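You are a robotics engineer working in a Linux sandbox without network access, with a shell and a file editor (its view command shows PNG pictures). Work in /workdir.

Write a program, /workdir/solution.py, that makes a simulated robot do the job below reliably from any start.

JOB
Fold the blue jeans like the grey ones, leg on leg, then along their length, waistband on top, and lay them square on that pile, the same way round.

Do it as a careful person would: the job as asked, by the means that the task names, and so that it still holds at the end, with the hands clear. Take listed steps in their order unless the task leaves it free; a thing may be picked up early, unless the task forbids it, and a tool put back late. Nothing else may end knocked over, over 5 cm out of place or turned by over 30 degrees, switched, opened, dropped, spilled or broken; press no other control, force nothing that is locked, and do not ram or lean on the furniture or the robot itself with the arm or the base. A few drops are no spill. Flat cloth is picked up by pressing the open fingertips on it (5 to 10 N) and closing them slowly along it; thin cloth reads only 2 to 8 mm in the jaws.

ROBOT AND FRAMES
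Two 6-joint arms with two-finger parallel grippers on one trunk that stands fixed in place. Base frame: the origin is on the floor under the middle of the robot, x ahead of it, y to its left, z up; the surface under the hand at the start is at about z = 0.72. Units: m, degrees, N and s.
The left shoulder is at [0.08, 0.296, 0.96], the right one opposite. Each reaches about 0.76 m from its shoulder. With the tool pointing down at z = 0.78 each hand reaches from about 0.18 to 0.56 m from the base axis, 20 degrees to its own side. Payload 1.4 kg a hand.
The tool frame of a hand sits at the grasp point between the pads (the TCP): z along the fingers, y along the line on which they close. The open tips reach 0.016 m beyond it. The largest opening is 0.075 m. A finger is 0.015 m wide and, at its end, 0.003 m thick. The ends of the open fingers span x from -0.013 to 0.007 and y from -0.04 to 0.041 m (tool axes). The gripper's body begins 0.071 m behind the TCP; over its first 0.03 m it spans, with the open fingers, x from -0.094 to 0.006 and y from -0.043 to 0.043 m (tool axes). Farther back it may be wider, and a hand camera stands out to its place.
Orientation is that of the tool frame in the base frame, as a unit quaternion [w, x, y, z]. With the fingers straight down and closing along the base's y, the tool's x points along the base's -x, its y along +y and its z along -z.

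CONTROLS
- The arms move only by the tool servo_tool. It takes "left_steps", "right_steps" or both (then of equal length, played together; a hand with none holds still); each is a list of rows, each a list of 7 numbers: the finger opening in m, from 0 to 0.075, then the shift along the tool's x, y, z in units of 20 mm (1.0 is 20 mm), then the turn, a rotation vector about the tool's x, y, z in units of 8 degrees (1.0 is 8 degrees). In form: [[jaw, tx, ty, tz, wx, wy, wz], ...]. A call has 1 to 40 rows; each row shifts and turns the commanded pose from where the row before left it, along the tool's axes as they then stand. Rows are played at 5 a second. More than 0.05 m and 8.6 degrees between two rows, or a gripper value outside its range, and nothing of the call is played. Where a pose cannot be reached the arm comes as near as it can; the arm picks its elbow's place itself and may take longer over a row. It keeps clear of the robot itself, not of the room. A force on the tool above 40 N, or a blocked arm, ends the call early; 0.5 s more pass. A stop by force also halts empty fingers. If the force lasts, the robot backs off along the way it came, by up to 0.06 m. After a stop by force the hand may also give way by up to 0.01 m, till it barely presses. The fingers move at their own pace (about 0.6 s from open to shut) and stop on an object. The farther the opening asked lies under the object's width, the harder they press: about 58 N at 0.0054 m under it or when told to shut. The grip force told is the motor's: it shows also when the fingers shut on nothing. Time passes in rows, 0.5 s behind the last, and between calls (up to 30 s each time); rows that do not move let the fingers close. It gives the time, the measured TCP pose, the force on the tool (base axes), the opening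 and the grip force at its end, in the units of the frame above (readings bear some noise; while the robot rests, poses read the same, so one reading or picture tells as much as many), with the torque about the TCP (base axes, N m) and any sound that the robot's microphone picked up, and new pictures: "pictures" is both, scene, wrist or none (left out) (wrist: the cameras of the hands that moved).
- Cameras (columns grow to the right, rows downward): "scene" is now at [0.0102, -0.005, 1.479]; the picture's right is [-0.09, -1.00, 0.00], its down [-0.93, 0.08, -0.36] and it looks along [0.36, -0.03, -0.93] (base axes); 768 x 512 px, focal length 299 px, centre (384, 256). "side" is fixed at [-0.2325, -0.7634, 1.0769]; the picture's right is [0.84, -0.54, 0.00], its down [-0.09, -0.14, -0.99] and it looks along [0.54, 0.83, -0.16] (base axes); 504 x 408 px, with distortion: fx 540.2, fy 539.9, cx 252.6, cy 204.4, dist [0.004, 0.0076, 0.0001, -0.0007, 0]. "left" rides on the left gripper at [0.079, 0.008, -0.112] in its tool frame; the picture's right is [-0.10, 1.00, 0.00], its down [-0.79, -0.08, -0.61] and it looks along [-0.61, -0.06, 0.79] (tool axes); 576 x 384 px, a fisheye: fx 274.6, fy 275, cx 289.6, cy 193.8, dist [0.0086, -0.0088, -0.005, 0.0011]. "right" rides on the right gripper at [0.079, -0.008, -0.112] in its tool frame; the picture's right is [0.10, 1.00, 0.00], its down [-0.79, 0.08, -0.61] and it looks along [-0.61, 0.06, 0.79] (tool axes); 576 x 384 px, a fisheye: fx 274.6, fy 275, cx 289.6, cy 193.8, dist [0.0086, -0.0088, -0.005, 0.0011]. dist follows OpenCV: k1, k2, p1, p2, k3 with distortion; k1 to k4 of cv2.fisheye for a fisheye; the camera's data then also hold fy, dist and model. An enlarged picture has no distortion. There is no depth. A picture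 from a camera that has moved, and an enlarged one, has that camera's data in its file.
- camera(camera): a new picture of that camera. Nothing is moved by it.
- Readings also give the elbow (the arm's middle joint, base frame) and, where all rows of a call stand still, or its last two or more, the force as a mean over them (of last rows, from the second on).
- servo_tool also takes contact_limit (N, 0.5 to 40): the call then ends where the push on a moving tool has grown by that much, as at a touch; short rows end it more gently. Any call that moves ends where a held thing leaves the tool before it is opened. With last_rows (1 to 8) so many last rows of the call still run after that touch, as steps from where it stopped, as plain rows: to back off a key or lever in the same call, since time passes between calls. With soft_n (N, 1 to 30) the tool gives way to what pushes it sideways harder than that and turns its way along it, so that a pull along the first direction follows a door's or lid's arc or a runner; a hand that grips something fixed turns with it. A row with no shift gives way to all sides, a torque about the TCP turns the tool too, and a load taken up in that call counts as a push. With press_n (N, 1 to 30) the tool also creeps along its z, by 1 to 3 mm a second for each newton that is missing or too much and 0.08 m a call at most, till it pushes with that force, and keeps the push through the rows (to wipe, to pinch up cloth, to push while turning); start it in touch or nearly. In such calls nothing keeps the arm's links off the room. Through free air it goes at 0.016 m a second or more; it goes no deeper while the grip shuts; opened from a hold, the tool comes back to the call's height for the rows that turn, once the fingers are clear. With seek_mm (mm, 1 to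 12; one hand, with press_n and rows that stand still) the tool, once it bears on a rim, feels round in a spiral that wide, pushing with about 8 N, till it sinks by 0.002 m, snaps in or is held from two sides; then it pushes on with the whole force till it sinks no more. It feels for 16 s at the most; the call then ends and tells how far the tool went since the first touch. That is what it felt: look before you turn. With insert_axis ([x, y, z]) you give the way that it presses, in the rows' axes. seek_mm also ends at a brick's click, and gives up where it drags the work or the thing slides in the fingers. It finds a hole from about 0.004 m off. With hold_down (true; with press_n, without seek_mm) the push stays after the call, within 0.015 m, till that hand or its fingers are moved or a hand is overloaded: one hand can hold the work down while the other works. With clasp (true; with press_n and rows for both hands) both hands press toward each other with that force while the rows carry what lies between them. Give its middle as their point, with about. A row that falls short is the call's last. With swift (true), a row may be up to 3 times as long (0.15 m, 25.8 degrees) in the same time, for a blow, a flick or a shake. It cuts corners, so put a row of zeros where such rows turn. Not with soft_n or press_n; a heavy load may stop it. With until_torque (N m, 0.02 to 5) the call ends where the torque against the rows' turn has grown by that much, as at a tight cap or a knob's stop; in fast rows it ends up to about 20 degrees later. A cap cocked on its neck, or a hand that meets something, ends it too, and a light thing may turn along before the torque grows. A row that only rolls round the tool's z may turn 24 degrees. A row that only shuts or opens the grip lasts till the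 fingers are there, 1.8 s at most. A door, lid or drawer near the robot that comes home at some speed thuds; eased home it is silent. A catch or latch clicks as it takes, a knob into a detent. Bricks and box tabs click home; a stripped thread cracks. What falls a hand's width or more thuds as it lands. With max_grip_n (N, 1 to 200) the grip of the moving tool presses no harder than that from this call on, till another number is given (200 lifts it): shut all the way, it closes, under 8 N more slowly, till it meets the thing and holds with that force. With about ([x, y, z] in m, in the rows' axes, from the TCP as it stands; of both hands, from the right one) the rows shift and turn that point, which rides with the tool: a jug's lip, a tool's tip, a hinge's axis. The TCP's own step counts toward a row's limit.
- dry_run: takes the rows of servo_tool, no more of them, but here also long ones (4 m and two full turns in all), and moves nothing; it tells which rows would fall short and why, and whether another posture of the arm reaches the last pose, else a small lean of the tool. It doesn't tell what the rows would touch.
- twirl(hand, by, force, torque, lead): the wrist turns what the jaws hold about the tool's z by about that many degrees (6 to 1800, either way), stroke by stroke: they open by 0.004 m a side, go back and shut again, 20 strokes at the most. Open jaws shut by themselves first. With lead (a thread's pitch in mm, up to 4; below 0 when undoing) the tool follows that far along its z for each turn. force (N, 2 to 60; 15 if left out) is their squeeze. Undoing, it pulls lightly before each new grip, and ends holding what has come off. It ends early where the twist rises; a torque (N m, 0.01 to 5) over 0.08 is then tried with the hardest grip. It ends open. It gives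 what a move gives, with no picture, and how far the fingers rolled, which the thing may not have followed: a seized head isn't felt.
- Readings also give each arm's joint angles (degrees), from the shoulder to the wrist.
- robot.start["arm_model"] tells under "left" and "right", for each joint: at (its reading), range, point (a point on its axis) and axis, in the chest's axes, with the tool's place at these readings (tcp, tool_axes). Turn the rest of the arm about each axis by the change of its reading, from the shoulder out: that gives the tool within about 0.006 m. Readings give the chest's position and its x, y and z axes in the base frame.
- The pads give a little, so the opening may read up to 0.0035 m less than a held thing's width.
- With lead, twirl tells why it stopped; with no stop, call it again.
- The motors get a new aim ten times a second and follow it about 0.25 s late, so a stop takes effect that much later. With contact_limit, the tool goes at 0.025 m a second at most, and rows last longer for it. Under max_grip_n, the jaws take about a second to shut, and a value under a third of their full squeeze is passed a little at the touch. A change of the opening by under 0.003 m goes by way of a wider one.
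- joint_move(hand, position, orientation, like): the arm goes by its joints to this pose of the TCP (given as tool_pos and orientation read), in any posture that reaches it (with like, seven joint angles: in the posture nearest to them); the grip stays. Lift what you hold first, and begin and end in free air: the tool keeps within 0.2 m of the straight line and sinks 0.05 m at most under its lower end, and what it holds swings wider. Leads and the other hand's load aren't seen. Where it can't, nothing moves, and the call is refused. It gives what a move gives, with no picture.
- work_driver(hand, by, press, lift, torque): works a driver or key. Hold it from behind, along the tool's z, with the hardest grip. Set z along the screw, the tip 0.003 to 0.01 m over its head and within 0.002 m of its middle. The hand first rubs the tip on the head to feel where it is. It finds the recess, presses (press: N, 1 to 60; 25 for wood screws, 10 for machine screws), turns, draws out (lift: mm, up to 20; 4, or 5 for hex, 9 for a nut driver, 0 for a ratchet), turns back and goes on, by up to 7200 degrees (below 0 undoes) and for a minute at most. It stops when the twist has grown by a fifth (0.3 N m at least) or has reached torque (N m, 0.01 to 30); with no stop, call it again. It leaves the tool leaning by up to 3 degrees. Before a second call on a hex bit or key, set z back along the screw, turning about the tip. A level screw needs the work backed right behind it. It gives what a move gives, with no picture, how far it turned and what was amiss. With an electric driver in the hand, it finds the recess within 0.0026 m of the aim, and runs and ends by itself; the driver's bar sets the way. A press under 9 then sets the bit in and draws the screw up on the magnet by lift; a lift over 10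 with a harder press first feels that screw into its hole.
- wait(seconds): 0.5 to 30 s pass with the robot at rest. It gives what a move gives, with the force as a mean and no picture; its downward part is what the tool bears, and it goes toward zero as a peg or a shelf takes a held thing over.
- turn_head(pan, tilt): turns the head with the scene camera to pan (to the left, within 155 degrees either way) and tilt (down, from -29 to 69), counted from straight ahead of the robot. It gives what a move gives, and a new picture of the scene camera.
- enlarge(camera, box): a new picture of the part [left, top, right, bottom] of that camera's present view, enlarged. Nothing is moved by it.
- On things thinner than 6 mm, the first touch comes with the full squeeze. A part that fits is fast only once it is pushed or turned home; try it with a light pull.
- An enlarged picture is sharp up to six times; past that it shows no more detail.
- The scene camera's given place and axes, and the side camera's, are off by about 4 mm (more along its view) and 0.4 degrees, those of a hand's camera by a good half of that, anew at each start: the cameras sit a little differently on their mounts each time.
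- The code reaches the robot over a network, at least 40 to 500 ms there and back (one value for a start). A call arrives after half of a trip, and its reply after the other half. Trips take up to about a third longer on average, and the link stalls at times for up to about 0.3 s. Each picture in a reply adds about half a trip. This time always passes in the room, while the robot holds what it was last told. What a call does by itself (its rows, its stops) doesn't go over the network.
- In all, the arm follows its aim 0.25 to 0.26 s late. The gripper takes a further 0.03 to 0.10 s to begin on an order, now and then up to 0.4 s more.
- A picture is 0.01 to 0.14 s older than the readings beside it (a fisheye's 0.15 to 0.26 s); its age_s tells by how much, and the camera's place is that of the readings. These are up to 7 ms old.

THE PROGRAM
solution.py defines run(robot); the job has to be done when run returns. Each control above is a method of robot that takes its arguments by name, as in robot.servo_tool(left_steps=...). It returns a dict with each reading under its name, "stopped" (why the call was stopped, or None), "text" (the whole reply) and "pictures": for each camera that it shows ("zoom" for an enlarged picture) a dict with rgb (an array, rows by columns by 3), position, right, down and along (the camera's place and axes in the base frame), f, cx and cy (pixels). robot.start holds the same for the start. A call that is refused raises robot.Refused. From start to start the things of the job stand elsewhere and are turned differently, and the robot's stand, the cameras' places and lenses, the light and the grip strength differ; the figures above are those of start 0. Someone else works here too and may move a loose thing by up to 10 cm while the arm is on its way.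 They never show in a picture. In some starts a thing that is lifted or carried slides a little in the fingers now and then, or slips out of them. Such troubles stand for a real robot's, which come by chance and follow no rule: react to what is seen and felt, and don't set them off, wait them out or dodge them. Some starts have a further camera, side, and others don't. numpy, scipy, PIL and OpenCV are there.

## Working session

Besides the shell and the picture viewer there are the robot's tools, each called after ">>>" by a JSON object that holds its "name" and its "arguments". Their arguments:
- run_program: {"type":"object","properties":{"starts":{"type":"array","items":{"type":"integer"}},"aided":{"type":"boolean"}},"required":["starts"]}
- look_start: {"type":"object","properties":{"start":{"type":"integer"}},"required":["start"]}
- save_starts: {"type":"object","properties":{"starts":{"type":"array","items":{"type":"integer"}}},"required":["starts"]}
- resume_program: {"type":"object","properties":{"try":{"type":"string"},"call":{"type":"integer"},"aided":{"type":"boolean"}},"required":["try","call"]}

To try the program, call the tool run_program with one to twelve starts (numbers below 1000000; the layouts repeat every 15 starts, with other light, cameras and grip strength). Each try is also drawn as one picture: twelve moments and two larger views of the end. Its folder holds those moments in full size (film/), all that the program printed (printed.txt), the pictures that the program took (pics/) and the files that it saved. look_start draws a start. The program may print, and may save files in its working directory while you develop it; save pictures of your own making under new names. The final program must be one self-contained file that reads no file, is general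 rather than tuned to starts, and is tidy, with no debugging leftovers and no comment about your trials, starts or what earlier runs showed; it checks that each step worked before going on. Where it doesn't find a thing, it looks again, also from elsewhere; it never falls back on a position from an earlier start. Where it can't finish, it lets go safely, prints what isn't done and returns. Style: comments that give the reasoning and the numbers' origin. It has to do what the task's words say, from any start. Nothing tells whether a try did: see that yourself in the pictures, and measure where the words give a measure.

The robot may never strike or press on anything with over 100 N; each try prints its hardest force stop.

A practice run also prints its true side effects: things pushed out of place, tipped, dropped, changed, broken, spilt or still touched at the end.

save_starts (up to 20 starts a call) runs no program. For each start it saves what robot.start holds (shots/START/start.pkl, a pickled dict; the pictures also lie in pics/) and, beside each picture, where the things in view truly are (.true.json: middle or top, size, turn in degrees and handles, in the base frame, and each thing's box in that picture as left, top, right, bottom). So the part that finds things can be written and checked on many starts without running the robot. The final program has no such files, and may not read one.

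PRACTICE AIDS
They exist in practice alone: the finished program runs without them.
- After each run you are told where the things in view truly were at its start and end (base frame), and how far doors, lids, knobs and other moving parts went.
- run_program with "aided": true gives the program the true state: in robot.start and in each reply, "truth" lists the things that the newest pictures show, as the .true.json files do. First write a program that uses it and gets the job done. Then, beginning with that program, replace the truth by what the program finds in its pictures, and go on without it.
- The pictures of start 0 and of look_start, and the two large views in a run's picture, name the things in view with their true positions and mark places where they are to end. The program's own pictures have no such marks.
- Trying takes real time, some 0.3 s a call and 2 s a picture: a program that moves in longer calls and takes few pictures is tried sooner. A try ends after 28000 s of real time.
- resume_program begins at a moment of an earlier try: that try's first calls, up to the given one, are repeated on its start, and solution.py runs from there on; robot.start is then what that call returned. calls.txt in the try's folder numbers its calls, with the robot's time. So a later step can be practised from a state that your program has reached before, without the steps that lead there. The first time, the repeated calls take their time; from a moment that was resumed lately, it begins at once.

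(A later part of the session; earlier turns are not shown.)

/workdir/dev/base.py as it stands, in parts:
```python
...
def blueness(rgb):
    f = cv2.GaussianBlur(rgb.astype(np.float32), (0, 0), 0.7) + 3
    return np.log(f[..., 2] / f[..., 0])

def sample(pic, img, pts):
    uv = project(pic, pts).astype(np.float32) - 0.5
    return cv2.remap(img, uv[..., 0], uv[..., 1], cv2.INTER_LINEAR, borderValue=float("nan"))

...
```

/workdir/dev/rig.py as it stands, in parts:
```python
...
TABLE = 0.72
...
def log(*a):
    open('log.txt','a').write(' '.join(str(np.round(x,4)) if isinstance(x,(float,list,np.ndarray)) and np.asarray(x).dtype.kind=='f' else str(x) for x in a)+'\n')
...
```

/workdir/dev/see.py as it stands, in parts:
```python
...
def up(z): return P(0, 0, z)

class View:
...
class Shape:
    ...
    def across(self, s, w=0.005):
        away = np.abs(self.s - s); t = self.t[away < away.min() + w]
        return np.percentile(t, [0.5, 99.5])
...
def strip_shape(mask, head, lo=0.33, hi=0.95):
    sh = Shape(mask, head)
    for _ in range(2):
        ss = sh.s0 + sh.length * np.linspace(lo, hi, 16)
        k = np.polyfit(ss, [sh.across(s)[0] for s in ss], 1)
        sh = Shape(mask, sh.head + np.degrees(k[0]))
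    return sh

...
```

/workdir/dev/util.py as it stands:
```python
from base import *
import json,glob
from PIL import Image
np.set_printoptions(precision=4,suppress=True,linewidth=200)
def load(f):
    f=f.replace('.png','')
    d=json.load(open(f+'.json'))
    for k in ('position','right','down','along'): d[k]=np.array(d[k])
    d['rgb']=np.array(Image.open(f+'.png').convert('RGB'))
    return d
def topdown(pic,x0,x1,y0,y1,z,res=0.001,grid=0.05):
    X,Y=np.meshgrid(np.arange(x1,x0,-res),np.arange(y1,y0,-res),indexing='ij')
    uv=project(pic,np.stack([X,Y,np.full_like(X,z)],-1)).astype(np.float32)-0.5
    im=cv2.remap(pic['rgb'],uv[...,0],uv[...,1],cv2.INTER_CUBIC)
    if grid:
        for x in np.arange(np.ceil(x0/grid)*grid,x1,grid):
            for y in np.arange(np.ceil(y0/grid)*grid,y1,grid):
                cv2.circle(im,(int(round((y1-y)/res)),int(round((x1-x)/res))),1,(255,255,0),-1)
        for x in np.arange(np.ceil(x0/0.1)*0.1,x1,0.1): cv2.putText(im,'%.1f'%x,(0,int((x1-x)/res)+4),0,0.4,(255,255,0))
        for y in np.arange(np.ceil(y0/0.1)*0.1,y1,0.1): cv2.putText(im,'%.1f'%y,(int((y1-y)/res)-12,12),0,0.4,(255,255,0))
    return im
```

```bash
cd /workdir/dev; cat job.py
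```

```text
BASE = {h: P(0.06, 0.3 * SIDE[h], 0) for h in HANDS}
HELD = 0.0022
V = {}
class Again(Exception): pass
def turned(R, axis, deg): return Rot.from_rotvec(np.asarray(axis, float) * np.radians(deg)).as_matrix() @ R
def tilt(R, lean, toward): return turned(R, heading(toward - 90), lean)

def reach(g, h, tip, R, toward=None, most=44, elbow=55):
    """R leaned as little as needed for the arm to reach tip; and whether it does"""
    if toward is None: toward = bearing(tip - BASE[h])
    if abs(tip[1]) < 0.5 and tip[2] < 0.85: R = tilt(R, np.clip((tip[0] - (0.28 if abs(R[1, 1]) > 0.8 else 0.255)) / 0.002, -25, 0), 0)
    arm = g.hand[h].arm
    for lean in np.arange(0, most + 1, 2.0):
        Rl = tilt(R, lean, toward)
        q, _, bent = arm.ik(tip, Rl, None, elbow)
        if bent < 1: break
    over = q[5] - np.clip(q[5], arm.range[5, 0] + 4, arm.range[5, 1] - 4)
    return turned(Rl, Rl[:, 2], over * -arm.axis[0, 2]), abs(over) + 90 * (bent >= 1)
def pose(g, h, tip, R, **k): return tip, reach(g, h, tip, R, **k)[0]

def look(g, zoom=True, tag='', hands=HANDS):
    g.park(hands)
    r = g.robot.camera(camera='scene'); pic = r['pictures']['scene']
    g.scene = pic
    v = View(pic)
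    for t in r.get('truth', []):
        if 'blue' in t['name']: log('TRUE', tag, t['centre'], str(t.get('corners')), t.get('top_z'))
        elif 'grey' in t['name'] and tag in ('flat', 'end'): log('GREY', tag, str({k: x for k, x in t.items() if k != 'box'}))
    if zoom:
        v.zoom = g.zoom(GX[v.blue].min() - 0.05, GX[v.blue].max() + 0.05, GY[v.blue].min() - 0.05, GY[v.blue].max() + 0.05)
    return v

class Grip:
    """hold: where the inner fingertip starts; end: the way to the outer finger; edges: (point, way out, tolerance).
    With a roll it is a scoop (the inner finger stays), without one a pleat (both fingers move)."""
    def __init__(self, hold, end, axes, edges, jaw, roll=0, force=4.5, squeeze=None, least=0.002, most=1, puff=0):
        self.hold, self.end, self.axes, self.edges, self.jaw, self.roll, self.force = hold, end, axes, edges, jaw, roll, force
        self.squeeze = force if squeeze is None else squeeze; self.least, self.most, self.puff = least, most, puff
        self.shift = np.zeros(3); self.offset = np.zeros(3); self.trim = 0.0; self.tries = 0
    def centre(self, a=0):
        """between the fingertips when the jaws are shut by the share a"""
        r = np.radians(self.roll); left = 1 - a if self.roll else 1
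        return self.hold + self.jaw / 2 * left * (self.end * np.cos(r) + up(np.sin(r)))
    @property
    def R(self):
        return self.axes(self.centre() + self.shift, lambda R: turned(R, np.cross(up(1), self.end), self.roll + self.trim))

def settle(g, grips):
    todo = dict(grips)
    for k in range(4):
        R = {h: q.R for h, q in todo.items()}; at = {h: q.centre() + q.shift for h, q in todo.items()}
        for h, q in todo.items(): g.hand[h].jaw = q.jaw
        g.go(**{h: (at[h] + up(0.04), R[h]) for h in todo}, tag='', step=0.035 if k == 0 else 0.014)
        paths = {h: [(at[h] + up(z), R[h]) for z in (0.025, 0.014, 0.006, 0, 0, 0, 0)] for h in todo}
        r = g.play(paths, None, {h: [up(-f * q.force) for f in (0, 0, 0, 0, 0.6, 1, 1)] for h, q in todo.items()}, pictures='wrist')
        if r['stopped']:
            for q in todo.values(): q.shift += up(0.003)
            continue
        for h, q in list(todo.items()):
            seen = g.tip(h)[0] - q.centre()
            heel = 0 if q.roll else 0.007 * g.tip(h)[1][:, 0] + up(q.puff)
            errors = [edge_ahead(r['pictures'][h], point + seen + heel, way, 0.006, 0.05) for point, way, _ in q.edges]
            torque = float(np.dot(r[h + '_ft_torque'], np.cross(q.end, up(1))))
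            trim = 12 * max(0, 0.1 - torque) if q.roll else -V['K'] * torque
            raw = list(errors)
            if q.tries and not q.roll: errors[0] = min(errors[0], 0)
            log('  settle', h[0], raw, 'F', r[h + '_force'], 'tq %.2f trim %.1f' % (torque, q.trim), 'err', ((seen - q.shift) * 1000).round(0), 'lean %.0f' % np.degrees(np.arccos(-g.tip(h)[1][2, 2])))
            q.trim = np.clip(q.trim + trim, -7, 7)
            fix = sum(e * way for e, (_, way, _) in zip(errors, q.edges))
            q.offset = (seen + fix) * P(1, 1, 0)
            if all(abs(e) < tol for e, (_, _, tol) in zip(errors, q.edges)) and (k or abs(trim) < 1.5) or k == 3:
                del todo[h]; q.last = turned(R[h], np.cross(up(1), q.end), trim / 2)
            else: q.shift += 0.8 * fix * min(1, 0.03 / (np.linalg.norm(fix) + 1e-6))
            if np.linalg.norm(q.shift) > 0.055: raise Again('the cloth is not where it was seen')
        if not todo: break

def shut(g, grips, speed=0.006):
    n = int(np.ceil(max(q.jaw for q in grips.values()) / speed))
    u = np.r_[np.arange(1, n + 1) / n, 1, 1]
    paths = {h: [(q.centre(a) + q.shift + up(0.0003 * (k % 2)), q.last) for k, a in enumerate(u)] for h, q in grips.items()}
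    g.play(paths, {h: list(q.jaw * (1 - u)) for h, q in grips.items()}, {h: [up(-q.squeeze)] * len(u) for h, q in grips.items()}, pictures='wrist')
    for h, q in grips.items(): q.held = paths[h][-1][0]

def pinch(g, grips):
    g.unpark(list(grips))
    todo = dict(grips)
    for attempt in range(6):
        settle(g, todo); shut(g, todo)
        w = [g.last[h + '_gripper_width'] for h in todo]; F = [g.last[h + '_force'][2] for h in todo]
        for h in todo: g.hand[h].jaw = 0
        g.go(**{h: (q.held + up(0.02), q.last) for h, q in todo.items()}, step=0.008, rest=1, tag='')
        log('  w', list(todo), w, F, [g.last[h + '_gripper_width'] for h in todo], [g.last[h + '_grip_force'] for h in todo])
        width = {h: g.last[h + '_gripper_width'] for h in todo}
        todo = {h: q for h, q in todo.items() if not q.least <= width[h] <= q.most}
        if not todo: return
        log('  MISS', list(todo))
        g.still(list(todo), [0.02, 0.04], tag='')
        for h, q in todo.items():
            q.tries += 1
            if width[h] > q.most:
                q.hold = q.hold + 0.005 * q.end; q.most += 0.001
                continue
            q.force = min(q.force + 1, 6.5)
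            if not q.roll:
                q.squeeze = q.force
                q.hold = q.hold - (0.003, 0.003, -0.004, 0.006, -0.004, 0)[attempt] * q.edges[0][1] - q.end * (0.006, 0.006, -0.008, 0.006, 0.006, 0)[attempt]
            if attempt >= 2: q.least = min(q.least, max(0.002, 0.7 * q.least))
    raise Again('no grip')

def let_go(g):
    g.still(HANDS, [0.05] * 4, tag='')
    g.go(**{h: (P(*g.hand[h].aim[0][:2], max(g.hand[h].aim[0][2], 0.86)), g.hand[h].aim[1]) for h in HANDS}, tag='')

def release(g, goals, ahead, gap, nudge, rise=0.003):
    """open a little and push ahead, which rolls the turned-back edge out"""
    n = max(1, int(np.ceil(nudge / 0.012)))
    steps = [(0.0005, 0), (0.001, 0), (0.0015, 0)] + [(nudge * (i + 1) / n, rise * (i + 1) / n) for i in range(n)] + [(nudge + 0.004, z) for z in (0.015, 0.04, 0.07)]
    paths = {h: [(p + ahead * a + up(z), R) for a, z in steps] for h, (p, R) in goals.items()}
    g.play(paths, {h: [gap / 2] + [gap] * (len(steps) - 2) + [max(gap, 0.05)] for h in goals})

def fold_legs(g, sh):
    edge = lambda s: sh.across(sh.s0 + s)[1] - sh.mid
    spot = lambda s, t, z=0.003: sh.at(sh.s0 + s, sh.mid + t, z)
    yaw = sh.head + 90; jaw = V['jaw']
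    grips = {}; S = {}; T = {}
    for h, sign, gap in (('left', -1, V['sl']), ('right', 1, V['sr'])):
        t = edge(0.02 if sign < 0 else sh.length - 0.025) - 0.025
        end = sh.along(sh.mid + t)[int(sign > 0)] - sh.s0
        s = end - sign * gap
        y = yaw + (np.degrees(np.arctan2(edge(s + 0.02) - edge(s - 0.02), 0.04)) if sign < 0 else 0)
        out = heading(y - sign * 90); e = edge(s - 0.01 * (sign > 0))
        edges = [(spot(s, e), heading(y), 0.004), (spot(end, t), sign * sh.S, 0.008)][:1 + (gap < 0.12)]
        grips[h] = Grip(spot(s, e) - heading(y) * (V['inset'] + V['deeper'] * (sign < 0)) - out * jaw / 2, out, lambda p, rolled, h=h, y=y: rolled(reach(g, h, p, tool_axes(y, 20, y), y, 24)[0]),
                        edges, jaw, force=V['fl'] if sign < 0 else 5, least=V['least'], puff=V['puff'] if sign < 0 else 0.003)
        S[h], T[h] = s - sign * jaw / 2, e - V['inset'] + 0.006
    pinch(g, grips)
    now = Shape(View(g.robot.camera(camera='scene')['pictures']['scene']).blue, sh.head)
    moved = lambda *ss: np.clip(np.median([now.across(sh.s0 + s)[0] - sh.across(sh.s0 + s)[0] for s in ss]), -0.03, 0.05)
    drift = {'left': moved(0.07, 0.1, 0.13), 'right': moved(0.5, 0.56, 0.62)}
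    log('  off', grips['left'].offset, grips['right'].offset, 'drift', drift['left'], drift['right'])
    J = lambda h, t, z, pull: spot(S[h] - SIDE[h] * pull, t, z) + grips[h].offset
    land = {h: min(T[h] - d - drift[h], J(h, 0, 0, 0)[0] - V['adv'] - 0.232) for h, d in (('left', V['dl']), ('right', V['dr']))}
    final = {h: tool_axes(y, V['lm'], -90 * SIDE[h]) for h, y in (('left', yaw - V['YL']), ('right', yaw + V['YR']))}
    room = lambda p: np.clip((p[0] - 0.27) / 0.0025, 0, V['fmax'])
    end = {h: reach(g, h, p, tilt(final[h], room(p), 0), 0)[0] for h in HANDS for p in [J(h, -land[h] - V['adv'], 0.01, 0)]}
    R0 = {h: g.hand[h].aim[1] for h in HANDS}
    def Rm(h, u, p):
        lean0 = np.degrees(np.arcsin(R0[h][0, 2])); lean = min(room(p), lean0 + u * V['frate'])
        return reach(g, h, p, tilt(blend((0, tilt(R0[h], -lean0, 0)), (0, final[h]), min(1, u * 1.3))[1], lean, 0), 0)[0]
    pl, pr = V['pl'], V['pr']
    L = [(J('left', T['left'] - V['e0'], 0.045, 0.01), R0['left'])]; R = [(J('right', T['right'] - 0.022, 0.06, pr), R0['right'])]
    ts = [(0.7, 0.115), (0.36, 0.135), (0.0, 0.125), (-0.35, 0.105), (-0.65, 0.075), (-0.9, 0.045)]
    for k, (th, (t, z)) in enumerate(zip([45, 70, 92, 110, 130, 152], ts)):
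        c, s = np.cos(np.radians(th)), np.sin(np.radians(th)); u = (k + 1) / 6
        rl = (T['left'] - V['e1']) * (1 - u) + land['left'] * u
        p = J('left', rl * c, 0.003 + V['hz'] * rl * s, pl); L.append((p, Rm('left', u, p)))
        p = J('right', t * (T['right'] * 0.87 if t > 0 else land['right']), z * V['hr'], pr); R.append((p, Rm('right', u, p)))
    g.go(left=L[:2], right=R[:2], tag='rise', step=0.025, rest=1, opts=dict(pictures='scene'))
    g.go(left=L[2:] + [(J('left', -land['left'], V['z'], pl), end['left'])], right=R[2:] + [(J('right', -land['right'], V['z'], pr), end['right'])], tag='down', step=0.025, rest=1, opts=dict(pictures='scene'))
    g.go(**{h: (J(h, -land[h], V['z'], V['pull']), end[h]) for h in HANDS}, tag='tight', step=0.008, rest=1)
    goal = {h: (J(h, -land[h] - V['adv'], V['z'], V['pull']), end[h]) for h in HANDS}
    g.go(**goal, tag='adv', step=0.008, rest=1)
    goal = {h: (J(h, -land[h] - V['adv'], 0.012, 0), end[h]) for h in HANDS}
    g.go(**goal, tag='', step=0.008)
    release(g, goal, -sh.T, 0.04, 0)

def find_ear(pic, sh):
    ear = ear_corner(pic, sh.at(sh.s0 + 0.14, sh.across(sh.s0 + 0.14)[1], 0.018), sh.head + np.arange(-15, 50, 5), 0.1)
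    if ear: return ear
    band = dog_ear(pic, sh.at(sh.s0 + 0.12, sh.across(sh.s0 + 0.15).mean(), 0.018), 0.18, sh)
    return band and (band[0] + heading(band[1] + 90) * 0.027, band[1])

def turn_corner(g, sh, zoom, ear, corner):
    tip, head = ear; offset = np.zeros(3); u = heading(head); yaw = head + 90
    g.unpark(['left'])
    r = g.go(left=pose(g, 'left', tip + up(0.06) + heading(yaw) * 0.005, tool_axes(yaw)), jaw=0.075, rest=2, opts=dict(pictures='wrist'))
    close = ear_corner(r['pictures']['left'], tip, head + P(-10, -5, 0, 5, 10), 0.07)
    log('  ear', head, 'tip', tip, 'wrist', close)
    if close: offset = close[0] - tip
    depth = V['cd']
    overhang = tip @ sh.T - max(sh.across(tip @ sh.S + d)[1] for d in (0.02, 0.035))
    inside = np.clip(overhang - 0.018, 0.007, V['ci']); log('  overhang', overhang)
    edge = (tip + offset) * P(1, 1, 0) - heading(yaw) * inside + up(TABLE + V['cz'])
    axes = lambda p, rolled: reach(g, 'left', p, rolled(tool_axes(yaw)), yaw)[0]
    q = Grip(edge - u * depth, u, axes, [], V['cj'], V['cr'], V['cf'], V['cs'], 0.0018)
    pinch(g, {'left': q})
    goal = corner + sh.S * inside + sh.T * V['cb'] + offset * V['co'] + up(0.018)
    d = goal - q.held; r = np.linalg.norm(d[:2]) / 2; turn = sh.head + 180 - yaw
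    way = [pose(g, 'left', q.held + d * a / 2 + up(z * r * V['ch']), tilt(tool_axes(yaw + turn * a / 2), 13 * (1 - a), head + 180 + turn * a / 2))
           for a, z in [(0.1, 0.35), (0.4, 0.7), (0.8, 0.88), (1.2, 0.85), (1.55, 0.62), (1.8, 0.35), (2.0, 0.0)]]
    r = g.go(left=way[:2], step=0.02, tag='', rest=1, opts=dict(pictures='both'))
    dragged = sh.s1 - Shape(View(r['pictures']['scene']).blue, sh.head).s1
    log('  dragged', dragged)
    if 0.012 < dragged < 0.1:
        g.go(left=[way[0], (q.held + up(0.008), q.last)], step=0.02, tag='')
        raise Again('the corner took the cloth under it along')
    g.go(left=way[2:], step=0.02, tag='corner', rest=1, opts=dict(pictures='both'))
    release(g, {'left': way[-1]}, -sh.T, 0.03, 0.02)

def flap_of(zoom, sh):
    """for each hand's part of the leg: where to start the stroke, or nothing"""
    ss = sh.s0 + np.arange(0.20, 0.62, 0.001); tt = np.arange(0.0, 0.12, 0.001)
    near, far = (np.polyval(np.polyfit(ss[::20], e, 1), ss) for e in np.transpose([sh.across(s) for s in ss[::20]]))
    pts = ss[:, None, None] * sh.S + (near[:, None] + tt)[..., None] * sh.T + up(TABLE + 0.008)
    light = sample(zoom, np.log(zoom['rgb'][..., 2].astype(np.float32) + 5), pts)
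    light = np.nan_to_num(light, nan=np.nanmedian(light))
    dark = cv2.GaussianBlur(light, (0, 0), sigmaX=4, sigmaY=6) - cv2.GaussianBlur(light, (0, 0), sigmaX=1, sigmaY=6)
    dark[(tt < 0.022) | (tt > (far - near)[:, None] - 0.05)] = 0
    spots = {}
    for h, k in (('left', 70), ('right', 340)):
        part = dark[k - 60:k + 60]
        strength, inside = np.median(part.max(1)), np.median(tt[part.argmax(1)])
        log('  flap', h, strength, inside)
        if strength > 0.06: spots[h] = sh.at(ss[k], min(near[k] + 2 * inside + V['fm'], far[k] - 0.02), 0.005)
    return spots

def spread(g, spots, way):
    roll = V['sroll']; n = 6; along = way * np.cos(np.radians(roll)) + up(np.sin(np.radians(roll)))
    R = {h: reach(g, h, p + way * 0.03, tool_axes(bearing(-way) - 90 * SIDE[h], roll, bearing(way)), -90 * SIDE[h])[0] for h, p in spots.items()}
    g.unpark(list(spots))
    g.go(**{h: (p + up(0.045), R[h]) for h, p in spots.items()}, jaw=0.005, tag='')
    gaps = [0.005] * 5 + list(np.linspace(0.005, 0.075, n + 1)[1:]) + [0.075] * 4
    lift = [0.025, 0.012, 0.004, 0, 0] + [0] * (n + 1) + [0.008, 0.025, 0.045]
    paths = {h: [(p + along * gap / 2 + up(z), R[h]) for gap, z in zip(gaps, lift)] for h, p in spots.items()}
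    push = [0, 0, 0, 0.5] + [1] * (n + 2) + [0] * 3
    g.play(paths, {h: gaps for h in spots}, {h: [up(-f * V['sforce']) for f in push] for h in spots}, pictures='wrist')

def end_grip(g, h, sh, t, sign, depth, jaw, roll, least, R=None):
    end = sh.S * sign; yaw = sh.head + 90
    edge = sh.at(sh.along(t)[int(sign > 0)], t, 0.003)
    return Grip(edge - end * depth, end, lambda p, rolled: reach(g, h, p, rolled(tool_axes(yaw) if R is None else R), yaw if R is None else None)[0], [(edge, end, 0.005)], jaw, roll, 4, V['sq'], least)

def swing(g, h, start, goal, yaw, hover):
    d = goal - start; r = np.linalg.norm(d[:2]) / 2; ahead = bearing(d)
    way = []
    for a, z in [(0.1, 0.3), (0.4, 0.65), (0.8, 0.88), (1.2, 0.85), (1.55, 0.62), (1.8, 0.35), (2.0, 0.0)]:
        p = start + d * a / 2 + up(max(z * r, hover) if a > 1 else z * r)
        way.append(pose(g, h, p, tilt(tool_axes(yaw), 15 * (1 - a), ahead), toward=ahead if a > 1 and h == 'left' else None, most=50))
    return way

def fold_hems(g, sh, shorten):
    q = end_grip(g, 'right', sh, sh.across(sh.s1 - 0.03).mean(), 1, V['dh'], 0.055, V['rh'], 0.003)
    pinch(g, {'right': q})
    goal = q.held - sh.S * 2 * (shorten - V['dh'] + 0.018) + up(V['zh'])
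    way = swing(g, 'right', q.held, goal, sh.head + 90, 0)
    g.go(right=way, step=0.025, tag='hems', rest=1)
    release(g, {'right': way[-1]}, -sh.S, V['oh'], V['nh'])

def legs_shape(mask, head):
    sh = Shape(mask, head)
    for _ in range(2):
        ss = sh.s1 - np.linspace(0.03, 0.28, 16)
        sh = Shape(mask, sh.head + np.degrees(np.polyfit(ss, [sh.across(s)[0] for s in ss], 1)[0]))
    return sh

def canted(yaw, cant): return tool_axes(yaw, cant, yaw + 180)

def carry_plan(g, end, head, pile):
    """(degrees that the wrist falls short, half turn of the hand or none)"""
    S = heading(head); plans = []
    for flip in (0, 180):
        take = reach(g, 'right', end - S * 0.04 + up(0.01), turned(canted(head + 90 + flip, V['cant'] * flip / 180), heading(head + 90), V['rc']), most=24)[1]
        lay = reach(g, 'right', pile.centre - heading(pile.head) * pile.length / 2 + up(0.98), tool_axes(pile.head + 90 + flip), pile.head, elbow=42)[1]
        plans.append((max(take, lay), flip))
    return min(plans)

def fold_length(g, sh, pile):
    length = 2 * pile.length + 0.005
    t = sh.across(sh.s0 + 0.025).mean(); back = V['back']
    near_edge = lambda sh: np.median([sh.across(s)[0] for s in sh.s1 - np.linspace(0.03, 0.28, 9)])
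    side = t - near_edge(sh) + V['tw']
    q = end_grip(g, 'left', sh, t, -1, V['dw'], V['jw'], V['rw'], 0.004); q.most = V['most']
    pinch(g, {'left': q})
    pulled = 0; legs = sh
    def pull(d):
        p = q.held - sh.S * (pulled + d + 0.01) + sh.T * (d > 0.1) * d * V['ob'] + up(0.02)
        g.go(left=pose(g, 'left', p, q.last, toward=sh.head + 180, most=50), step=0.02, tag='pull', rest=1)
        return pulled + d, legs_shape(look(g, hands=['right'], tag='pulled').blue, legs.head)
    hem = sh.at(sh.s1, sh.across(sh.s1 - 0.03).mean())
    beside = (pile.points - hem) @ sh.T
    gap = ((pile.points - hem) @ sh.S)[(beside > -0.03) & (beside < 0.075)].min(initial=1)
    log('  gap %.3f' % gap)
    if gap < 0.065: pulled, legs = pull(0.08 - gap)
    for attempt in range(4):
        extra = legs.s1 - sh.at(sh.s0 - pulled, t) @ legs.S - length
        log('  extra %.3f head %.1f' % (extra, legs.head))
        if extra < 0.07: break
        if attempt == 3: raise Again('hems')
        fold_hems(g, legs, sh.length - length)
        legs = legs_shape(look(g, hands=['right'], tag='hems').blue, legs.head)
    def landing(legs):
        near = near_edge(legs)
        return legs.at(legs.along(near + 0.09)[1] - back, near + side, 0.025)
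    goal = landing(legs); yaw = legs.head + 90; plans = []
    for d in np.arange(0, 0.36 - pulled, 0.025):
        p = goal - legs.S * d
        if reach(g, 'left', p + legs.S * V['nw'], tool_axes(yaw), legs.head, 26, 50)[1]: continue
        plans.append((max(carry_plan(g, p + legs.S * back - legs.T * 0.025 - up(0.025), legs.head, pile)[0], V['short']), d))
        if plans[-1][0] <= V['short']: break
    d = min(plans)[1] if plans else 0.36 - pulled
    log('  pull %.3f' % d, str(np.round(plans, 2).tolist()))
    if d: pulled, legs = pull(d)
    goal = landing(legs); yaw = legs.head + 90
    log('  side %.3f' % side, 'goal', goal, 'head %.1f' % legs.head)
    way = swing(g, 'left', g.hand['left'].aim[0] - up(0.02), goal, yaw, 0.02)
    goal = pose(g, 'left', goal, tilt(tool_axes(yaw), V['lw'], legs.head), toward=legs.head, most=50)
    g.go(left=way + [goal], step=0.025, tag='waist', rest=2, opts=dict(pictures='both'))
    release(g, {'left': goal}, legs.S, V['ow'], V['nw'])

def carry(g, sh, pile):
    near, far = np.median([sh.across(s) for s in sh.s0 + sh.length * np.linspace(0.15, 0.6, 9)], axis=0)
    middle = (near + far) / 2; t = middle - V['tc']
    depth = V['dc']; size = sh.along(t)[1] - sh.s0; hang = size - depth
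    short, flip = carry_plan(g, sh.at(sh.s0 + size, t), sh.head, pile)
    yaw = sh.head + 90 + flip
    log('  near far', near, far, 'end', sh.across(sh.s1 - 0.03), 't', t, 'short', short, 'flip', flip)
    q = end_grip(g, 'right', sh, t, 1, depth, 0.075, V['rc'], 0.007, canted(yaw, V['cant'] * flip / 180))
    pinch(g, {'right': q})
    p0 = q.held; cant = np.degrees(np.arcsin(q.last[2, 0])); arm = g.hand['right'].arm
    log('  cant', cant, 'q', g.last['right_joint angles'])
    held = lambda p, yaw, lean, toward=None: pose(g, 'right', p, tilt(tool_axes(yaw), lean, yaw + 90 + flip), toward=toward, elbow=43)
    way = [held(p0 - sh.S * a * hang + up(z), yaw, 15, sh.head + 180 if flip else None) for a, z in [(0.05, 0.04), (0.2, 0.55 * hang), (0.25, hang), (0.1, hang + 0.05)]]
    g.go(right=way, step=0.022, tag='lift', opts=dict(pictures='both'))
    top = 0.054; comb = V['comb']
    def laying(centre, head):
        D = heading(head); final = centre + D * (size / 2 - depth + V['fo']) - heading(head + 90) * V['tc'] + up(TABLE + top)
        steps = [(1.0, 1.15), (0.98, 0.97 - comb * 2), (0.7, 0.85), (0.42, 0.62), (0.18, 0.33), (0, 0)]
        return [held(final - D * a * (hang + comb) + up(z * hang + 0.012), head + 90 + flip, 0, pile.head) for a, z in steps]
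    centre, head = pile.centre + heading(pile.head + 90) * 0.005, pile.head - V['cw'] * flip / 180
    down = laying(centre, head)
    polar = lambda p, R: P(np.linalg.norm((p - BASE['right'])[:2]), arm.azimuth(p), p[2], split(R, arm.azimuth(p))[0])
    a, b = polar(*way[-1]), polar(*down[0]); over = []
    for u in np.linspace(0, 1, 7)[1:-1]:
        r, az, z, y = a + (b - a) * u
        over.append(held(BASE['right'] + heading(az) * min(r, 0.36 + (a[0] - 0.36) * (1 - u) ** 3) + up(z + (b[2] - z) * u), y, 15 * (1 - u)))
    g.go(right=over + down[:1], step=0.022, turn=6, tag='over', rest=5, opts=dict(pictures='both'))
    for attempt in range(3):
        r = g.go(right=down[1:], step=0.02, tag='laid', rest=2, opts=dict(pictures='both'))
        off, skew = misfit(r['pictures']['scene'], pile, size, far - near)
        log('  misfit', off, skew)
        if attempt == 2 or (np.linalg.norm(off) < V['mo'] and abs(skew) < V['ms']) or np.linalg.norm(off) > 0.07 or abs(skew) > 25: break
        centre, head = centre - 0.8 * off, head - 0.7 * skew
        back, down = down[-2::-1], laying(centre, head)
        g.go(right=back, step=0.022, tag='')
        g.go(right=down[0], step=0.015, rest=4, tag='')
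    D = heading(head)
    p, R = down[-1]
    g.play({'right': [(p + D * a + up(z), R) for a, z in [(0.005, 0), (0.012, 0), (0.02, 0), (0.028, 0.002), (0.032, 0.01), (0.034, 0.035), (0.034, 0.07), (0.034, 0.10)]]}, {'right': [0.015, 0.03, 0.045, 0.06, 0.075, 0.075, 0.075, 0.075]})

class Pile:
    def __init__(self, v):
        m, face, b = find_pile(v.pic, v.blue, v.wood)
        self.points = np.stack([GX[face], GY[face], 0 * GX[face]], -1)
        c, wh, a = cv2.minAreaRect(self.points[:, :2].astype(np.float32))
        self.centre, self.length = P(*c, 0), max(wh) + 0.022
        head = (a + 90 * (wh[0] < wh[1]) + 90) % 180 - 90
        d = np.stack([GX, GY, 0 * GX], -1) - self.centre
        along, across = d @ heading(head), d @ heading(head + 90)
        ends = [np.percentile(b[(np.abs(sign * along - (max(wh) / 2 - 0.022)) < 0.016) & (np.abs(across) < 0.04)], 25) for sign in (1, -1)]
        self.ends = ends; self.tint = np.median(b[face])
        self.head = head if ends[0] < ends[1] else head - 180

def misfit(pic, pile, length, width):
    """how far the bundle's middle lies from the pile's, and by what angle it is turned; from its edge and end that face the camera"""
    v = View(pic, TABLE + 0.068)
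    sh = Shape(largest(opened(v.blue & (v.b > (pile.tint + v.level) / 2), 0.004)), pile.head)
    ss = sh.s0 + np.linspace(0.035, 0.16, 11)
    slope, left = np.polyfit(ss - sh.s0 - length / 2, [sh.across(s, 0.003)[1] for s in ss], 1)
    t = left - slope * length / 2 - 0.02
    near = sh.along(t)[0] + slope * (width / 2 - 0.02)
    return (sh.at(near + length / 2, left - width / 2) - pile.centre) * P(1, 1, 0), np.degrees(np.arctan(slope))
```

```bash
cd /workdir/dev; cat exp26.py; echo ------; cat exp29.py; echo ------; cat key.py; echo -----; cat tseam.py; echo ----; cat fake.py; cat mk.sh; ls
```

```text
def run(robot):
    import warnings; warnings.simplefilter('ignore')
    g=Rig(robot)
    k=int(round(robot.start['pictures']['scene']['f']*10))%2; log('variant',k)
    V.update(K=6,sl=0.19,sr=0.036,jaw=0.05,inset=0.016,puff=0.006,least=0.0028,dl=0.055,dr=0.04,adv=0.018,z=0.02,YL=30,YR=40,lm=20,pl=0.005,pr=-0.02,pull=0.013,hr=0.85,fmax=45,frate=30,
             cd=0.03,ci=0.018,cz=0.007,cj=0.06,cr=13,cf=3.5,cs=2,cb=0.015,ch=1,co=0.6,
             fm=0.018,sroll=12,sforce=3,dh=0.035,zh=0.012,oh=0.03,nh=0.03,rh=12,sq=2.5,most=0.0078,
             dw=0.05,jw=0.07,rw=13,back=0.028,tw=-0.005,lw=-5,cant=0,short=15,ob=0.14,ow=0.04,nw=0.02,tc=0.008,dc=0.058,rc=20,comb=0.02,fo=0.02,cw=4,mo=0.02,ms=8)
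    V.update({1:dict(sl=0.17,dw=0.044,back=0.024)}.get(k,{}))
    robot.turn_head(pan=-5,tilt=60)
    v=look(g,False,'flat'); sh=flat_shape(v.blue); pile=Pile(v); log('pile',pile.centre,pile.head,pile.length,pile.ends)
    try:
        log('legs'); fold_legs(g,sh)
        for i in range(4):
            v=look(g,tag='legs'); sh=strip_shape(v.blue,sh.head)
            log('strip',round(sh.length,3),round(sh.area,4),round(sh.head,1),[np.ptp(sh.across(sh.s0+s)) for s in (0.03,0.1,0.2,0.3,0.45,0.68)])
            ear=find_ear(v.zoom,sh)
            if not ear: break
            if i==3: raise Again('ear')
            t=sh.across(sh.s0+0.03)[0]
            try: turn_corner(g,sh,v.zoom,ear,sh.at(sh.along(t+0.02)[0],t))
            except Again as e: log('AGAIN',e); g.still(['left'],[0.02,0.05,0.05],tag=''); g.go(left=(g.hand['left'].aim[0]+up(0.08),g.hand['left'].aim[1]),tag='')
        flap_of(v.zoom,sh)
        fold_length(g,sh,pile)
        v=look(g,tag='waist'); sh=strip_shape(v.blue,sh.head,0.15,0.85)
        log('carry',round(sh.length,3),round(sh.area,4),round(np.ptp(sh.t),3),round(sh.head,1)); carry(g,sh,pile)
    except Again as e: log('GAVE UP',e); let_go(g)
    look(g,tag='end')
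------
def run(robot):
    import warnings; warnings.simplefilter('ignore')
    g=Rig(robot)
    robot.turn_head(pan=-5,tilt=60)
    V.update(K=6,sl=0.19,sr=0.036,jaw=0.05,inset=0.016,puff=0.006,least=0.0028,dl=0.055,dr=0.04,adv=0.018,z=0.02,YL=30,YR=40,lm=20,pl=0.005,pr=-0.02,pull=0.013,hr=0.85,fmax=45,frate=30,
             cd=0.03,ci=0.018,cz=0.007,cj=0.06,cr=13,cf=3.5,cs=2,cb=0.015,ch=1,co=0.6,
             fm=0.018,sroll=12,sforce=3,dh=0.035,zh=0.012,oh=0.03,nh=0.03,rh=12,sq=2.5,most=0.0078,
             dw=0.05,jw=0.07,rw=13,back=0.028,tw=-0.005,lw=-5,cant=0,short=15,ob=0.14,ow=0.04,nw=0.02,tc=0.008,dc=0.058,rc=20,comb=0.02,fo=0.02,cw=4,mo=0.02,ms=8)
    v=look(g,False,'flat'); k=layout(robot.camera(camera='scene')); k=int(k in (1,10,7,9,11,8)); log('variant',k)
    V.update(e0=0.03,e1=0.022,hz=0.93,adv=0.018,dl=0.047,dr=0.044); V.update([dict(deeper=0.005,fl=5),dict(deeper=0.003,fl=6.5)][k])
    sh=flat_shape(v.blue); pile=Pile(v); log('pile',pile.centre,pile.head,pile.length,pile.ends)
    try:
        log('legs'); fold_legs(g,sh)
        for i in range(3):
            v=look(g,tag='legs'); sh=strip_shape(v.blue,sh.head)
            log('strip',round(sh.length,3),round(sh.area,4),round(sh.head,1),[np.ptp(sh.across(sh.s0+s)) for s in (0.03,0.1,0.2,0.3,0.45,0.68)])
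            ear=find_ear(v.zoom,sh)
            if not ear: break
            if i==2: raise Again('ear')
            t=sh.across(sh.s0+0.03)[0]
            try: turn_corner(g,sh,v.zoom,ear,sh.at(sh.along(t+0.02)[0],t))
            except Again as e: log('AGAIN',e); g.still(['left'],[0.02,0.05,0.05],tag=''); g.go(left=(g.hand['left'].aim[0]+up(0.08),g.hand['left'].aim[1]),tag='')
        flap_of(v.zoom,sh)
        t=sh.across(sh.s0+0.025).mean()
        for dt,depth,roll,sq in ((0.005,0.05,22,2),(0.03,0.05,24,2),(-0.022,0.05,24,2)):
            q=end_grip(g,'left',sh,t+dt,-1,depth,0.07,roll,0.004); q.squeeze=sq
            g.unpark(['left']); settle(g,{'left':q}); shut(g,{'left':q})
            g.hand['left'].jaw=0
            r=g.go(left=(q.held+up(0.02),q.last),step=0.008,rest=1,tag='',opts=dict(pictures='wrist'))
            log('SCOOP',dt,roll,r['left_gripper_width'],r['left_grip_force'])
            g.still(['left'],[0.02,0.04],tag='')
            if 0.004<r['left_gripper_width']<0.0085: break
    except Again as e: log('GAVE UP',e)
    let_go(g)
------
PILES={0:(.358,-.507),1:(.349,-.503),2:(.398,-.686),3:(.408,-.523),4:(.423,-.393),5:(.375,-.574),6:(.413,-.549),7:(.364,-.58),8:(.506,-.446),9:(.381,-.554),10:(.405,-.505),11:(.466,-.465),12:(.393,-.493),13:(.382,-.49),14:(.394,-.619)}
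def layout(r):
    c=[t['centre'] for t in r.get('truth',[]) if 'grey' in t['name']]
    if not c: return 0
    c=max(c,key=lambda c:c[2])
    return min(PILES,key=lambda k:np.hypot(PILES[k][0]-c[0],PILES[k][1]-c[1]))
-----
from util import *
import sys,re
exec(open('rig.py').read().replace("open('log.txt','a').write","(lambda *a:0)")); exec(open('see.py').read())
ims=[]
for d in sorted(sum([glob.glob(f'/workdir/runs/{r}_*') for r in sys.argv[1:]],[])):
    fs=sorted(glob.glob(d+'/pics/*.png')); z=[i for i,f in enumerate(fs) if f.endswith('zoom.png')]
    n=open(d+'/log.txt').read().count('\nstrip'); k=z[n-1]
    sh=strip_shape(View(load(fs[k-1])).blue,-95); pic=load(fs[k])
    ss=sh.s0+np.arange(0.08,0.66,0.001); tt=np.arange(-0.01,0.15,0.001)
    near=np.polyval(np.polyfit(ss[140::20],[sh.across(s)[0] for s in ss[140::20]],1),ss)
    pts=ss[:,None,None]*sh.S+(near[:,None]+tt)[...,None]*sh.T+up(TABLE+0.012)
    b=np.nan_to_num(sample(pic,blueness(pic['rgb']),pts),nan=-1)
    ground=cv2.medianBlur(np.clip((b+1)*100,0,255).astype(np.uint8),15)/100-1
    warm=np.clip(ground-b,0,0.2)*(ground>0.05)
    warm=cv2.blur(warm,(1,15))
    a=np.clip(warm.T[::-1]*2500,0,255).astype(np.uint8); a=np.dstack([a]*3)
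    for t in (0.04,0.105): a[149-int(t*1000),::8]=(255,0,0)
    a=cv2.resize(a,None,fx=0.75,fy=0.75,interpolation=cv2.INTER_AREA); cv2.putText(a,d[-3:],(200,12),0,0.45,(255,255,0),1); ims.append(np.pad(a,((0,2),(0,2),(0,0)),constant_values=90))
while len(ims)%3: ims.append(ims[0]*0)
n=len(ims)//3
Image.fromarray(np.hstack([np.vstack(ims[i*n:i*n+n]) for i in range(3)])).save('/workdir/pics/m.png')
----
"""Kinematic stand-in for the robot: catches crashes and unreachable poses before a real try."""
import sys,pickle,glob,importlib.util
from util import *
class Fake:
    class Refused(Exception): pass
    def __init__(s,k,M):
        s.start=pickle.load(open(f'/workdir/shots/{k}/start.pkl','rb')); s.r=dict(s.start); s.M=M; s.t=0; s.p0=None; s.d=np.zeros(3); s.n=0
        fs=sorted(glob.glob(f'/workdir/runs/024_start{k}/pics/*.png')); s.stage=0
        s.pics=[[[f for f in fs if f.endswith('scene.png')][2]]*2]+[(fs[i-1],f) for i,f in enumerate(fs) if f.endswith('zoom.png') and fs[i-1].endswith('scene.png')]
        s.pics=[(load(a),load(b)) for a,b in s.pics]
    def out(s):
        if s.r['left_gripper_width']<0.012 and s.stage in (1,2) and s.r['left_tool_pos'][2]<0.77:
            p=np.array(s.r['left_tool_pos'])*[1,1,0]
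            if s.p0 is None: s.p0=p
            s.d=p-s.p0
        mv=lambda p: dict(p,position=p['position']+s.d)
        s.n+=1; s.r=dict(s.r); s.r.update(time=s.t,stopped=None,text='',pictures=dict(s.start['pictures'],scene=mv(s.pics[min(s.stage,len(s.pics)-1)][0]),zoom=mv(s.pics[min(s.stage,len(s.pics)-1)][1]))); return s.r
    def servo_tool(s,left_steps=None,right_steps=None,**kw):
        s.r=dict(s.r)
        for h,rows in (('left',left_steps),('right',right_steps)):
            if rows is None: continue
            assert 1<=len(rows)<=40
            p=np.array(s.r[h+'_tool_pos']); R=rot_of(s.r[h+'_orientation'])
            for r in rows:
                assert 0<=r[0]<=0.075 and np.linalg.norm(r[1:4])<=2.5 and np.linalg.norm(r[4:])*8<=8.6,r
                p=p+R@np.array(r[1:4])*0.02; R=R@Rot.from_rotvec(np.radians(np.array(r[4:])*8)).as_matrix()
            q=Rot.from_matrix(R).as_quat(); s.r[h+'_tool_pos']=list(p); s.r[h+'_orientation']=[q[3],*q[:3]]; s.r[h+'_gripper_width']=max(r[0],0.011); s.r[h+'_grip_force']=50; n=len(rows)
        s.t+=0.2*n+0.7
        return s.out()
    def camera(s,**k): return s.out()
    turn_head=enlarge=wait=dry_run=camera
if __name__=='__main__':
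    sp=importlib.util.spec_from_file_location('sol','/workdir/solution.py'); M=importlib.util.module_from_spec(sp); sp.loader.exec_module(M); real=M.edge_ahead; M.edge_ahead=lambda *a,**k: real(*a,**k)*0+0.001
    rel=M.release
    def release(*a,**k):
        d=f.keep if f.stage==2 else f.d; rel(*a,**k); f.stage+=1; f.d=d
    sw=M.swing
    def swing(*a,**k): f.keep=f.d; return sw(*a,**k)
    M.swing=swing
    if 'ear' in sys.argv: sys.argv.remove('ear'); M.find_ear=lambda pic,sh: (sh.at(sh.s0+0.16,sh.across(sh.s0+0.16)[1]+0.015,0.015),-85.0) if f.stage==1 else None
    M.release=release
    for k in sys.argv[1:]:
        f=Fake(int(k),M); M.run(f); print('start',k,'time',round(f.t),'calls',f.n)
#!/bin/bash
cd /workdir/dev; cat base.py rig.py see.py job.py key.py $1 > ../solution.py; python3 -m py_compile ../solution.py
base.py
colors.py
e.py
exp1.py
exp10.py
exp11.py
exp12.py
exp13.py
exp14.py
exp15.py
exp16.py
exp17.py
exp18.py
exp19.py
exp2.py
exp20.py
exp21.py
exp22.py
exp23.py
exp24.py
exp25.py
exp26.py
exp27.py
exp28.py
exp29.py
exp3.py
exp4.py
exp5.py
exp6.py
exp7.py
exp8.py
exp9.py
fake.py
fin.py
fitarm.py
fitarm2.py
fitarm3.py
grid.py
handcal.py
job.py
job_023.py
job_026.py
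job_027.py
job_030.py
job_032.py
job_old.py
key.py
kin.py
kin2.py
last.py
log.txt
mk.sh
mont.py
ov.py
pinchstat.py
reach.py
resume.py
rig.py
see.py
see_032.py
seq.py
show.sh
stages.py
steps.py
tband.py
tcorner.py
td.py
tear.py
tear2.py
template.npy
tflap.py
tfold.py
tilt.pkl
tilt.py
tl.py
tlay.py
tpile.py
tseam.py
tsee.py
two.py
util.py
vdef.txt
wc.py
wg.py
wp.py
wr.py
```

```bash
cd /workdir/dev; cat > tseam2.py <<'E'
from util import *
import sys,re
exec(open('rig.py').read().replace("open('log.txt','a').write","(lambda *a:0)")); exec(open('see.py').read())
def seam_map(pic, sh):
    ss = sh.s0 + np.arange(0.08, 0.66, 0.001); tt = np.arange(-0.01, 0.15, 0.001)
    near = np.polyval(np.polyfit(ss[140::20], [sh.across(s)[0] for s in ss[140::20]], 1), ss)
    pts = ss[:, None, None] * sh.S + (near[:, None] + tt)[..., None] * sh.T + up(TABLE + 0.012)
    return pts, tt, warmth(pic, pts)
def warmth(pic, pts):
    b = np.nan_to_num(sample(pic, blueness(pic["rgb"]), pts), nan=-1)
    ground = cv2.medianBlur(np.clip((b + 1) * 100, 0, 255).astype(np.uint8), 15) / 100 - 1
    return np.clip(ground - b, 0, 0.2).astype(np.float32) * (ground > 0.05).astype(np.float32)
def profile(warm,k,half=50):
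    d=np.arange(-half,half)
    return np.max([np.median([np.roll(warm[k+i],-int(round(i*sl))) for i in d],axis=0) for sl in np.arange(-0.3,0.31,0.025)],axis=0)
ims=[]
for d in sorted(sum([glob.glob(f'/workdir/runs/{r}_*') for r in sys.argv[1:]],[])):
    fs=sorted(glob.glob(d+'/pics/*.png')); z=[i for i,f in enumerate(fs) if f.endswith('zoom.png')]
    n=open(d+'/log.txt').read().count('\nstrip'); k=z[n-1]
    sh=strip_shape(View(load(fs[k-1])).blue,-95); pic=load(fs[k])
    pts,tt,warm=seam_map(pic,sh); out=[]
    for k in (100,190,460):
        p=profile(warm,k); pk=[i for i in range(1,len(p)-1) if p[i]==p[max(0,i-6):i+7].max() and p[i]>0.02]
        out.append('%-34s'%' '.join('%d:%d'%(tt[i]*1000,p[i]*1000) for i in pk))
    print(d[-3:],'|'.join(out))
E
python3 tseam2.py 032 034 035
```

```text
180 21:41                             |12:61                             |32:77                             
182                                   |84:65 93:35                       |78:80                             
183 36:33                             |10:56                             |38:61                             
184 28:42                             |17:74                             |15:126                            
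185 75:35                             |59:42                             |20:110                            
186                                   |                                  |22:78                             
187 84:59 133:39                      |84:74                             |                                  
188 90:52                             |90:80                             |28:85                             
189                                   |                                  |18:132                            
190                                   |4:38 144:21                       |15:123                            
191                                   |41:71 50:63                       |43:98                             
194 65:56 122:50 134:38               |63:84                             |59:66                             
195                                   |34:23 59:69                       |58:78                             
196                                   |6:21                              |20:123                            
197 80:49                             |76:70                             |25:78                             
198                                   |                                  |16:117                            
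200                                   |                                  |124:47                            
201 76:66                             |71:89                             |23:71                             
202 49:90                             |44:87 52:76                       |62:41                             
203 89:62 142:34                      |26:23 77:84                       |6:42                              
204 96:47 115:43 126:29               |93:77                             |63:80                             
205 37:45                             |9:95                              |120:21                            
206                                   |6:34                              |2:62                              
209 64:45                             |45:96                             |16:58                             
210 18:44                             |6:58                              |20:82                             
211 20:40                             |12:49 19:40                       |28:52 36:43                       
212 115:49                            |104:81                            |                                  
213 21:57                             |19:70                             |22:106                            
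215                                   |                                  |6:36 125:24                       
216 106:71                            |90:87                             |63:93                             
217 95:57                             |94:57                             |79:39                             
218 131:44                            |124:64                            |1:21 92:85                        
219 111:59                            |106:90                            |92:62                             
220                                   |4:34                              |5:65                              
221 78:42                             |70:65                             |59:94                             
224 84:32                             |83:66                             |72:70                             
```

```bash
cd /workdir/dev; python3 tseam.py 032 034 035; cat stages.py; cat fin.py; cat util.py
```

```text
# stages.py run res starts(comma or all) idx.. : one row per start, window centred on the last zoom's blue
from util import *
import sys,re
R=sys.argv[1]; res=float(sys.argv[2]); idx=[int(a) for a in sys.argv[4:]]
ds=sorted(glob.glob(f'/workdir/runs/{R}_*'),key=lambda d:int(re.findall(r'start(\d+)',d)[0])); rows=[]; z=0.73; hx,hy=0.125,0.385
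if sys.argv[3]!='all': ds=[f'/workdir/runs/{R}_start{s}' for s in sys.argv[3].split(',')]
for d in ds:
    fs=sorted(glob.glob(d+'/pics/*zoom.png'))
    if not fs: continue
    get=lambda i: load(fs[max(-len(fs),min(i,len(fs)-1))])
    p=get(idx[-1]); b=blueness(p['rgb']); w=np.median(b[b<-0.45]); v,u=np.nonzero(cv2.erode((b>w+0.87).astype(np.uint8),np.ones((7,7))))
    r=p['along']+np.outer((u-p['cx'])/p['f'],p['right'])+np.outer((v-p['cy'])/p['f'],p['down'])
    q=p['position']+r*((z-p['position'][2])/r[:,2:]); c=np.percentile(q,[0.5,99.5],axis=0).mean(0); ims=[]
    for i in idx:
        a=topdown(get(i),c[0]-hx,c[0]+hx,c[1]-hy,c[1]+hy,z,res,grid=0)[:int(2*hx/res)-1,:int(2*hy/res)-1]
        a=np.clip(a*(125/np.median(a[a>0])),0,255).astype(np.uint8); cv2.putText(a,re.findall(r'start(\d+)',d)[0],(a.shape[1]//2+30,14),0,0.5,(255,255,255),1); ims.append(np.pad(a,((0,2),(0,2),(0,0))))
    rows.append(np.hstack(ims))
Image.fromarray(np.vstack(rows)).save('/workdir/pics/m.png')
# fin.py run : the last zoom of each start at pile height, with the true pile outline
from util import *
import sys,re
T={0:(.358,-.507,-88),1:(.349,-.503,-76),2:(.398,-.686,-96),3:(.408,-.523,-92),4:(.423,-.393,-100),5:(.375,-.574,-112),6:(.413,-.549,-87),7:(.364,-.58,-100),8:(.506,-.446,-105),9:(.381,-.554,-91),10:(.405,-.505,-108),11:(.466,-.465,-111),12:(.393,-.493,-94),13:(.382,-.49,-81),14:(.394,-.619,-93)}
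ims=[]; res=0.0011
for d in sorted(glob.glob(f'/workdir/runs/{sys.argv[1]}_*'),key=lambda d:int(re.findall(r'start(\d+)',d)[0])):
    k=int(re.findall(r'start(\d+)',d)[0]); p=load(sorted(glob.glob(d+'/pics/*zoom.png'))[-1])
    l=[l for l in open(d+'/log.txt') if l.startswith('pile')][-1]; v=[float(x) for x in re.findall(r'-?\d+\.\d*',l)]; c=v[:2]; h=np.radians(v[3])
    a=topdown(p,c[0]-0.2,c[0]+0.2,c[1]-0.19,c[1]+0.19,0.795,res,grid=0)[:362,:344]
    a=np.clip(a*(115/np.median(a[a>0])),0,255).astype(np.uint8)
    D=np.array([np.cos(h),np.sin(h)]); N=np.array([-D[1],D[0]])
    for u,w in ((1,1),(1,-1),(-1,-1),(-1,1)):
        q=u*0.132*D+w*0.1*N; cv2.circle(a,(int((0.19-q[1])/res),int((0.2-q[0])/res)),3,(255,255,0),-1)
    cv2.putText(a,str(k),(4,22),0,0.7,(255,255,255),2); ims.append(np.pad(a,((0,2),(0,2),(0,0))))
while len(ims)%4: ims.append(ims[0]*0)
Image.fromarray(np.vstack([np.hstack(ims[i:i+4]) for i in range(0,len(ims),4)])).save('/workdir/pics/m.png')
from base import *
import json,glob
from PIL import Image
np.set_printoptions(precision=4,suppress=True,linewidth=200)
def load(f):
    f=f.replace('.png','')
    d=json.load(open(f+'.json'))
    for k in ('position','right','down','along'): d[k]=np.array(d[k])
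    d['rgb']=np.array(Image.open(f+'.png').convert('RGB'))
    return d
def topdown(pic,x0,x1,y0,y1,z,res=0.001,grid=0.05):
    X,Y=np.meshgrid(np.arange(x1,x0,-res),np.arange(y1,y0,-res),indexing='ij')
    uv=project(pic,np.stack([X,Y,np.full_like(X,z)],-1)).astype(np.float32)-0.5
    im=cv2.remap(pic['rgb'],uv[...,0],uv[...,1],cv2.INTER_CUBIC)
    if grid:
        for x in np.arange(np.ceil(x0/grid)*grid,x1,grid):
            for y in np.arange(np.ceil(y0/grid)*grid,y1,grid):
                cv2.circle(im,(int(round((y1-y)/res)),int(round((x1-x)/res))),1,(255,255,0),-1)
        for x in np.arange(np.ceil(x0/0.1)*0.1,x1,0.1): cv2.putText(im,'%.1f'%x,(0,int((x1-x)/res)+4),0,0.4,(255,255,0))
        for y in np.arange(np.ceil(y0/0.1)*0.1,y1,0.1): cv2.putText(im,'%.1f'%y,(int((y1-y)/res)-12,12),0,0.4,(255,255,0))
    return im
```

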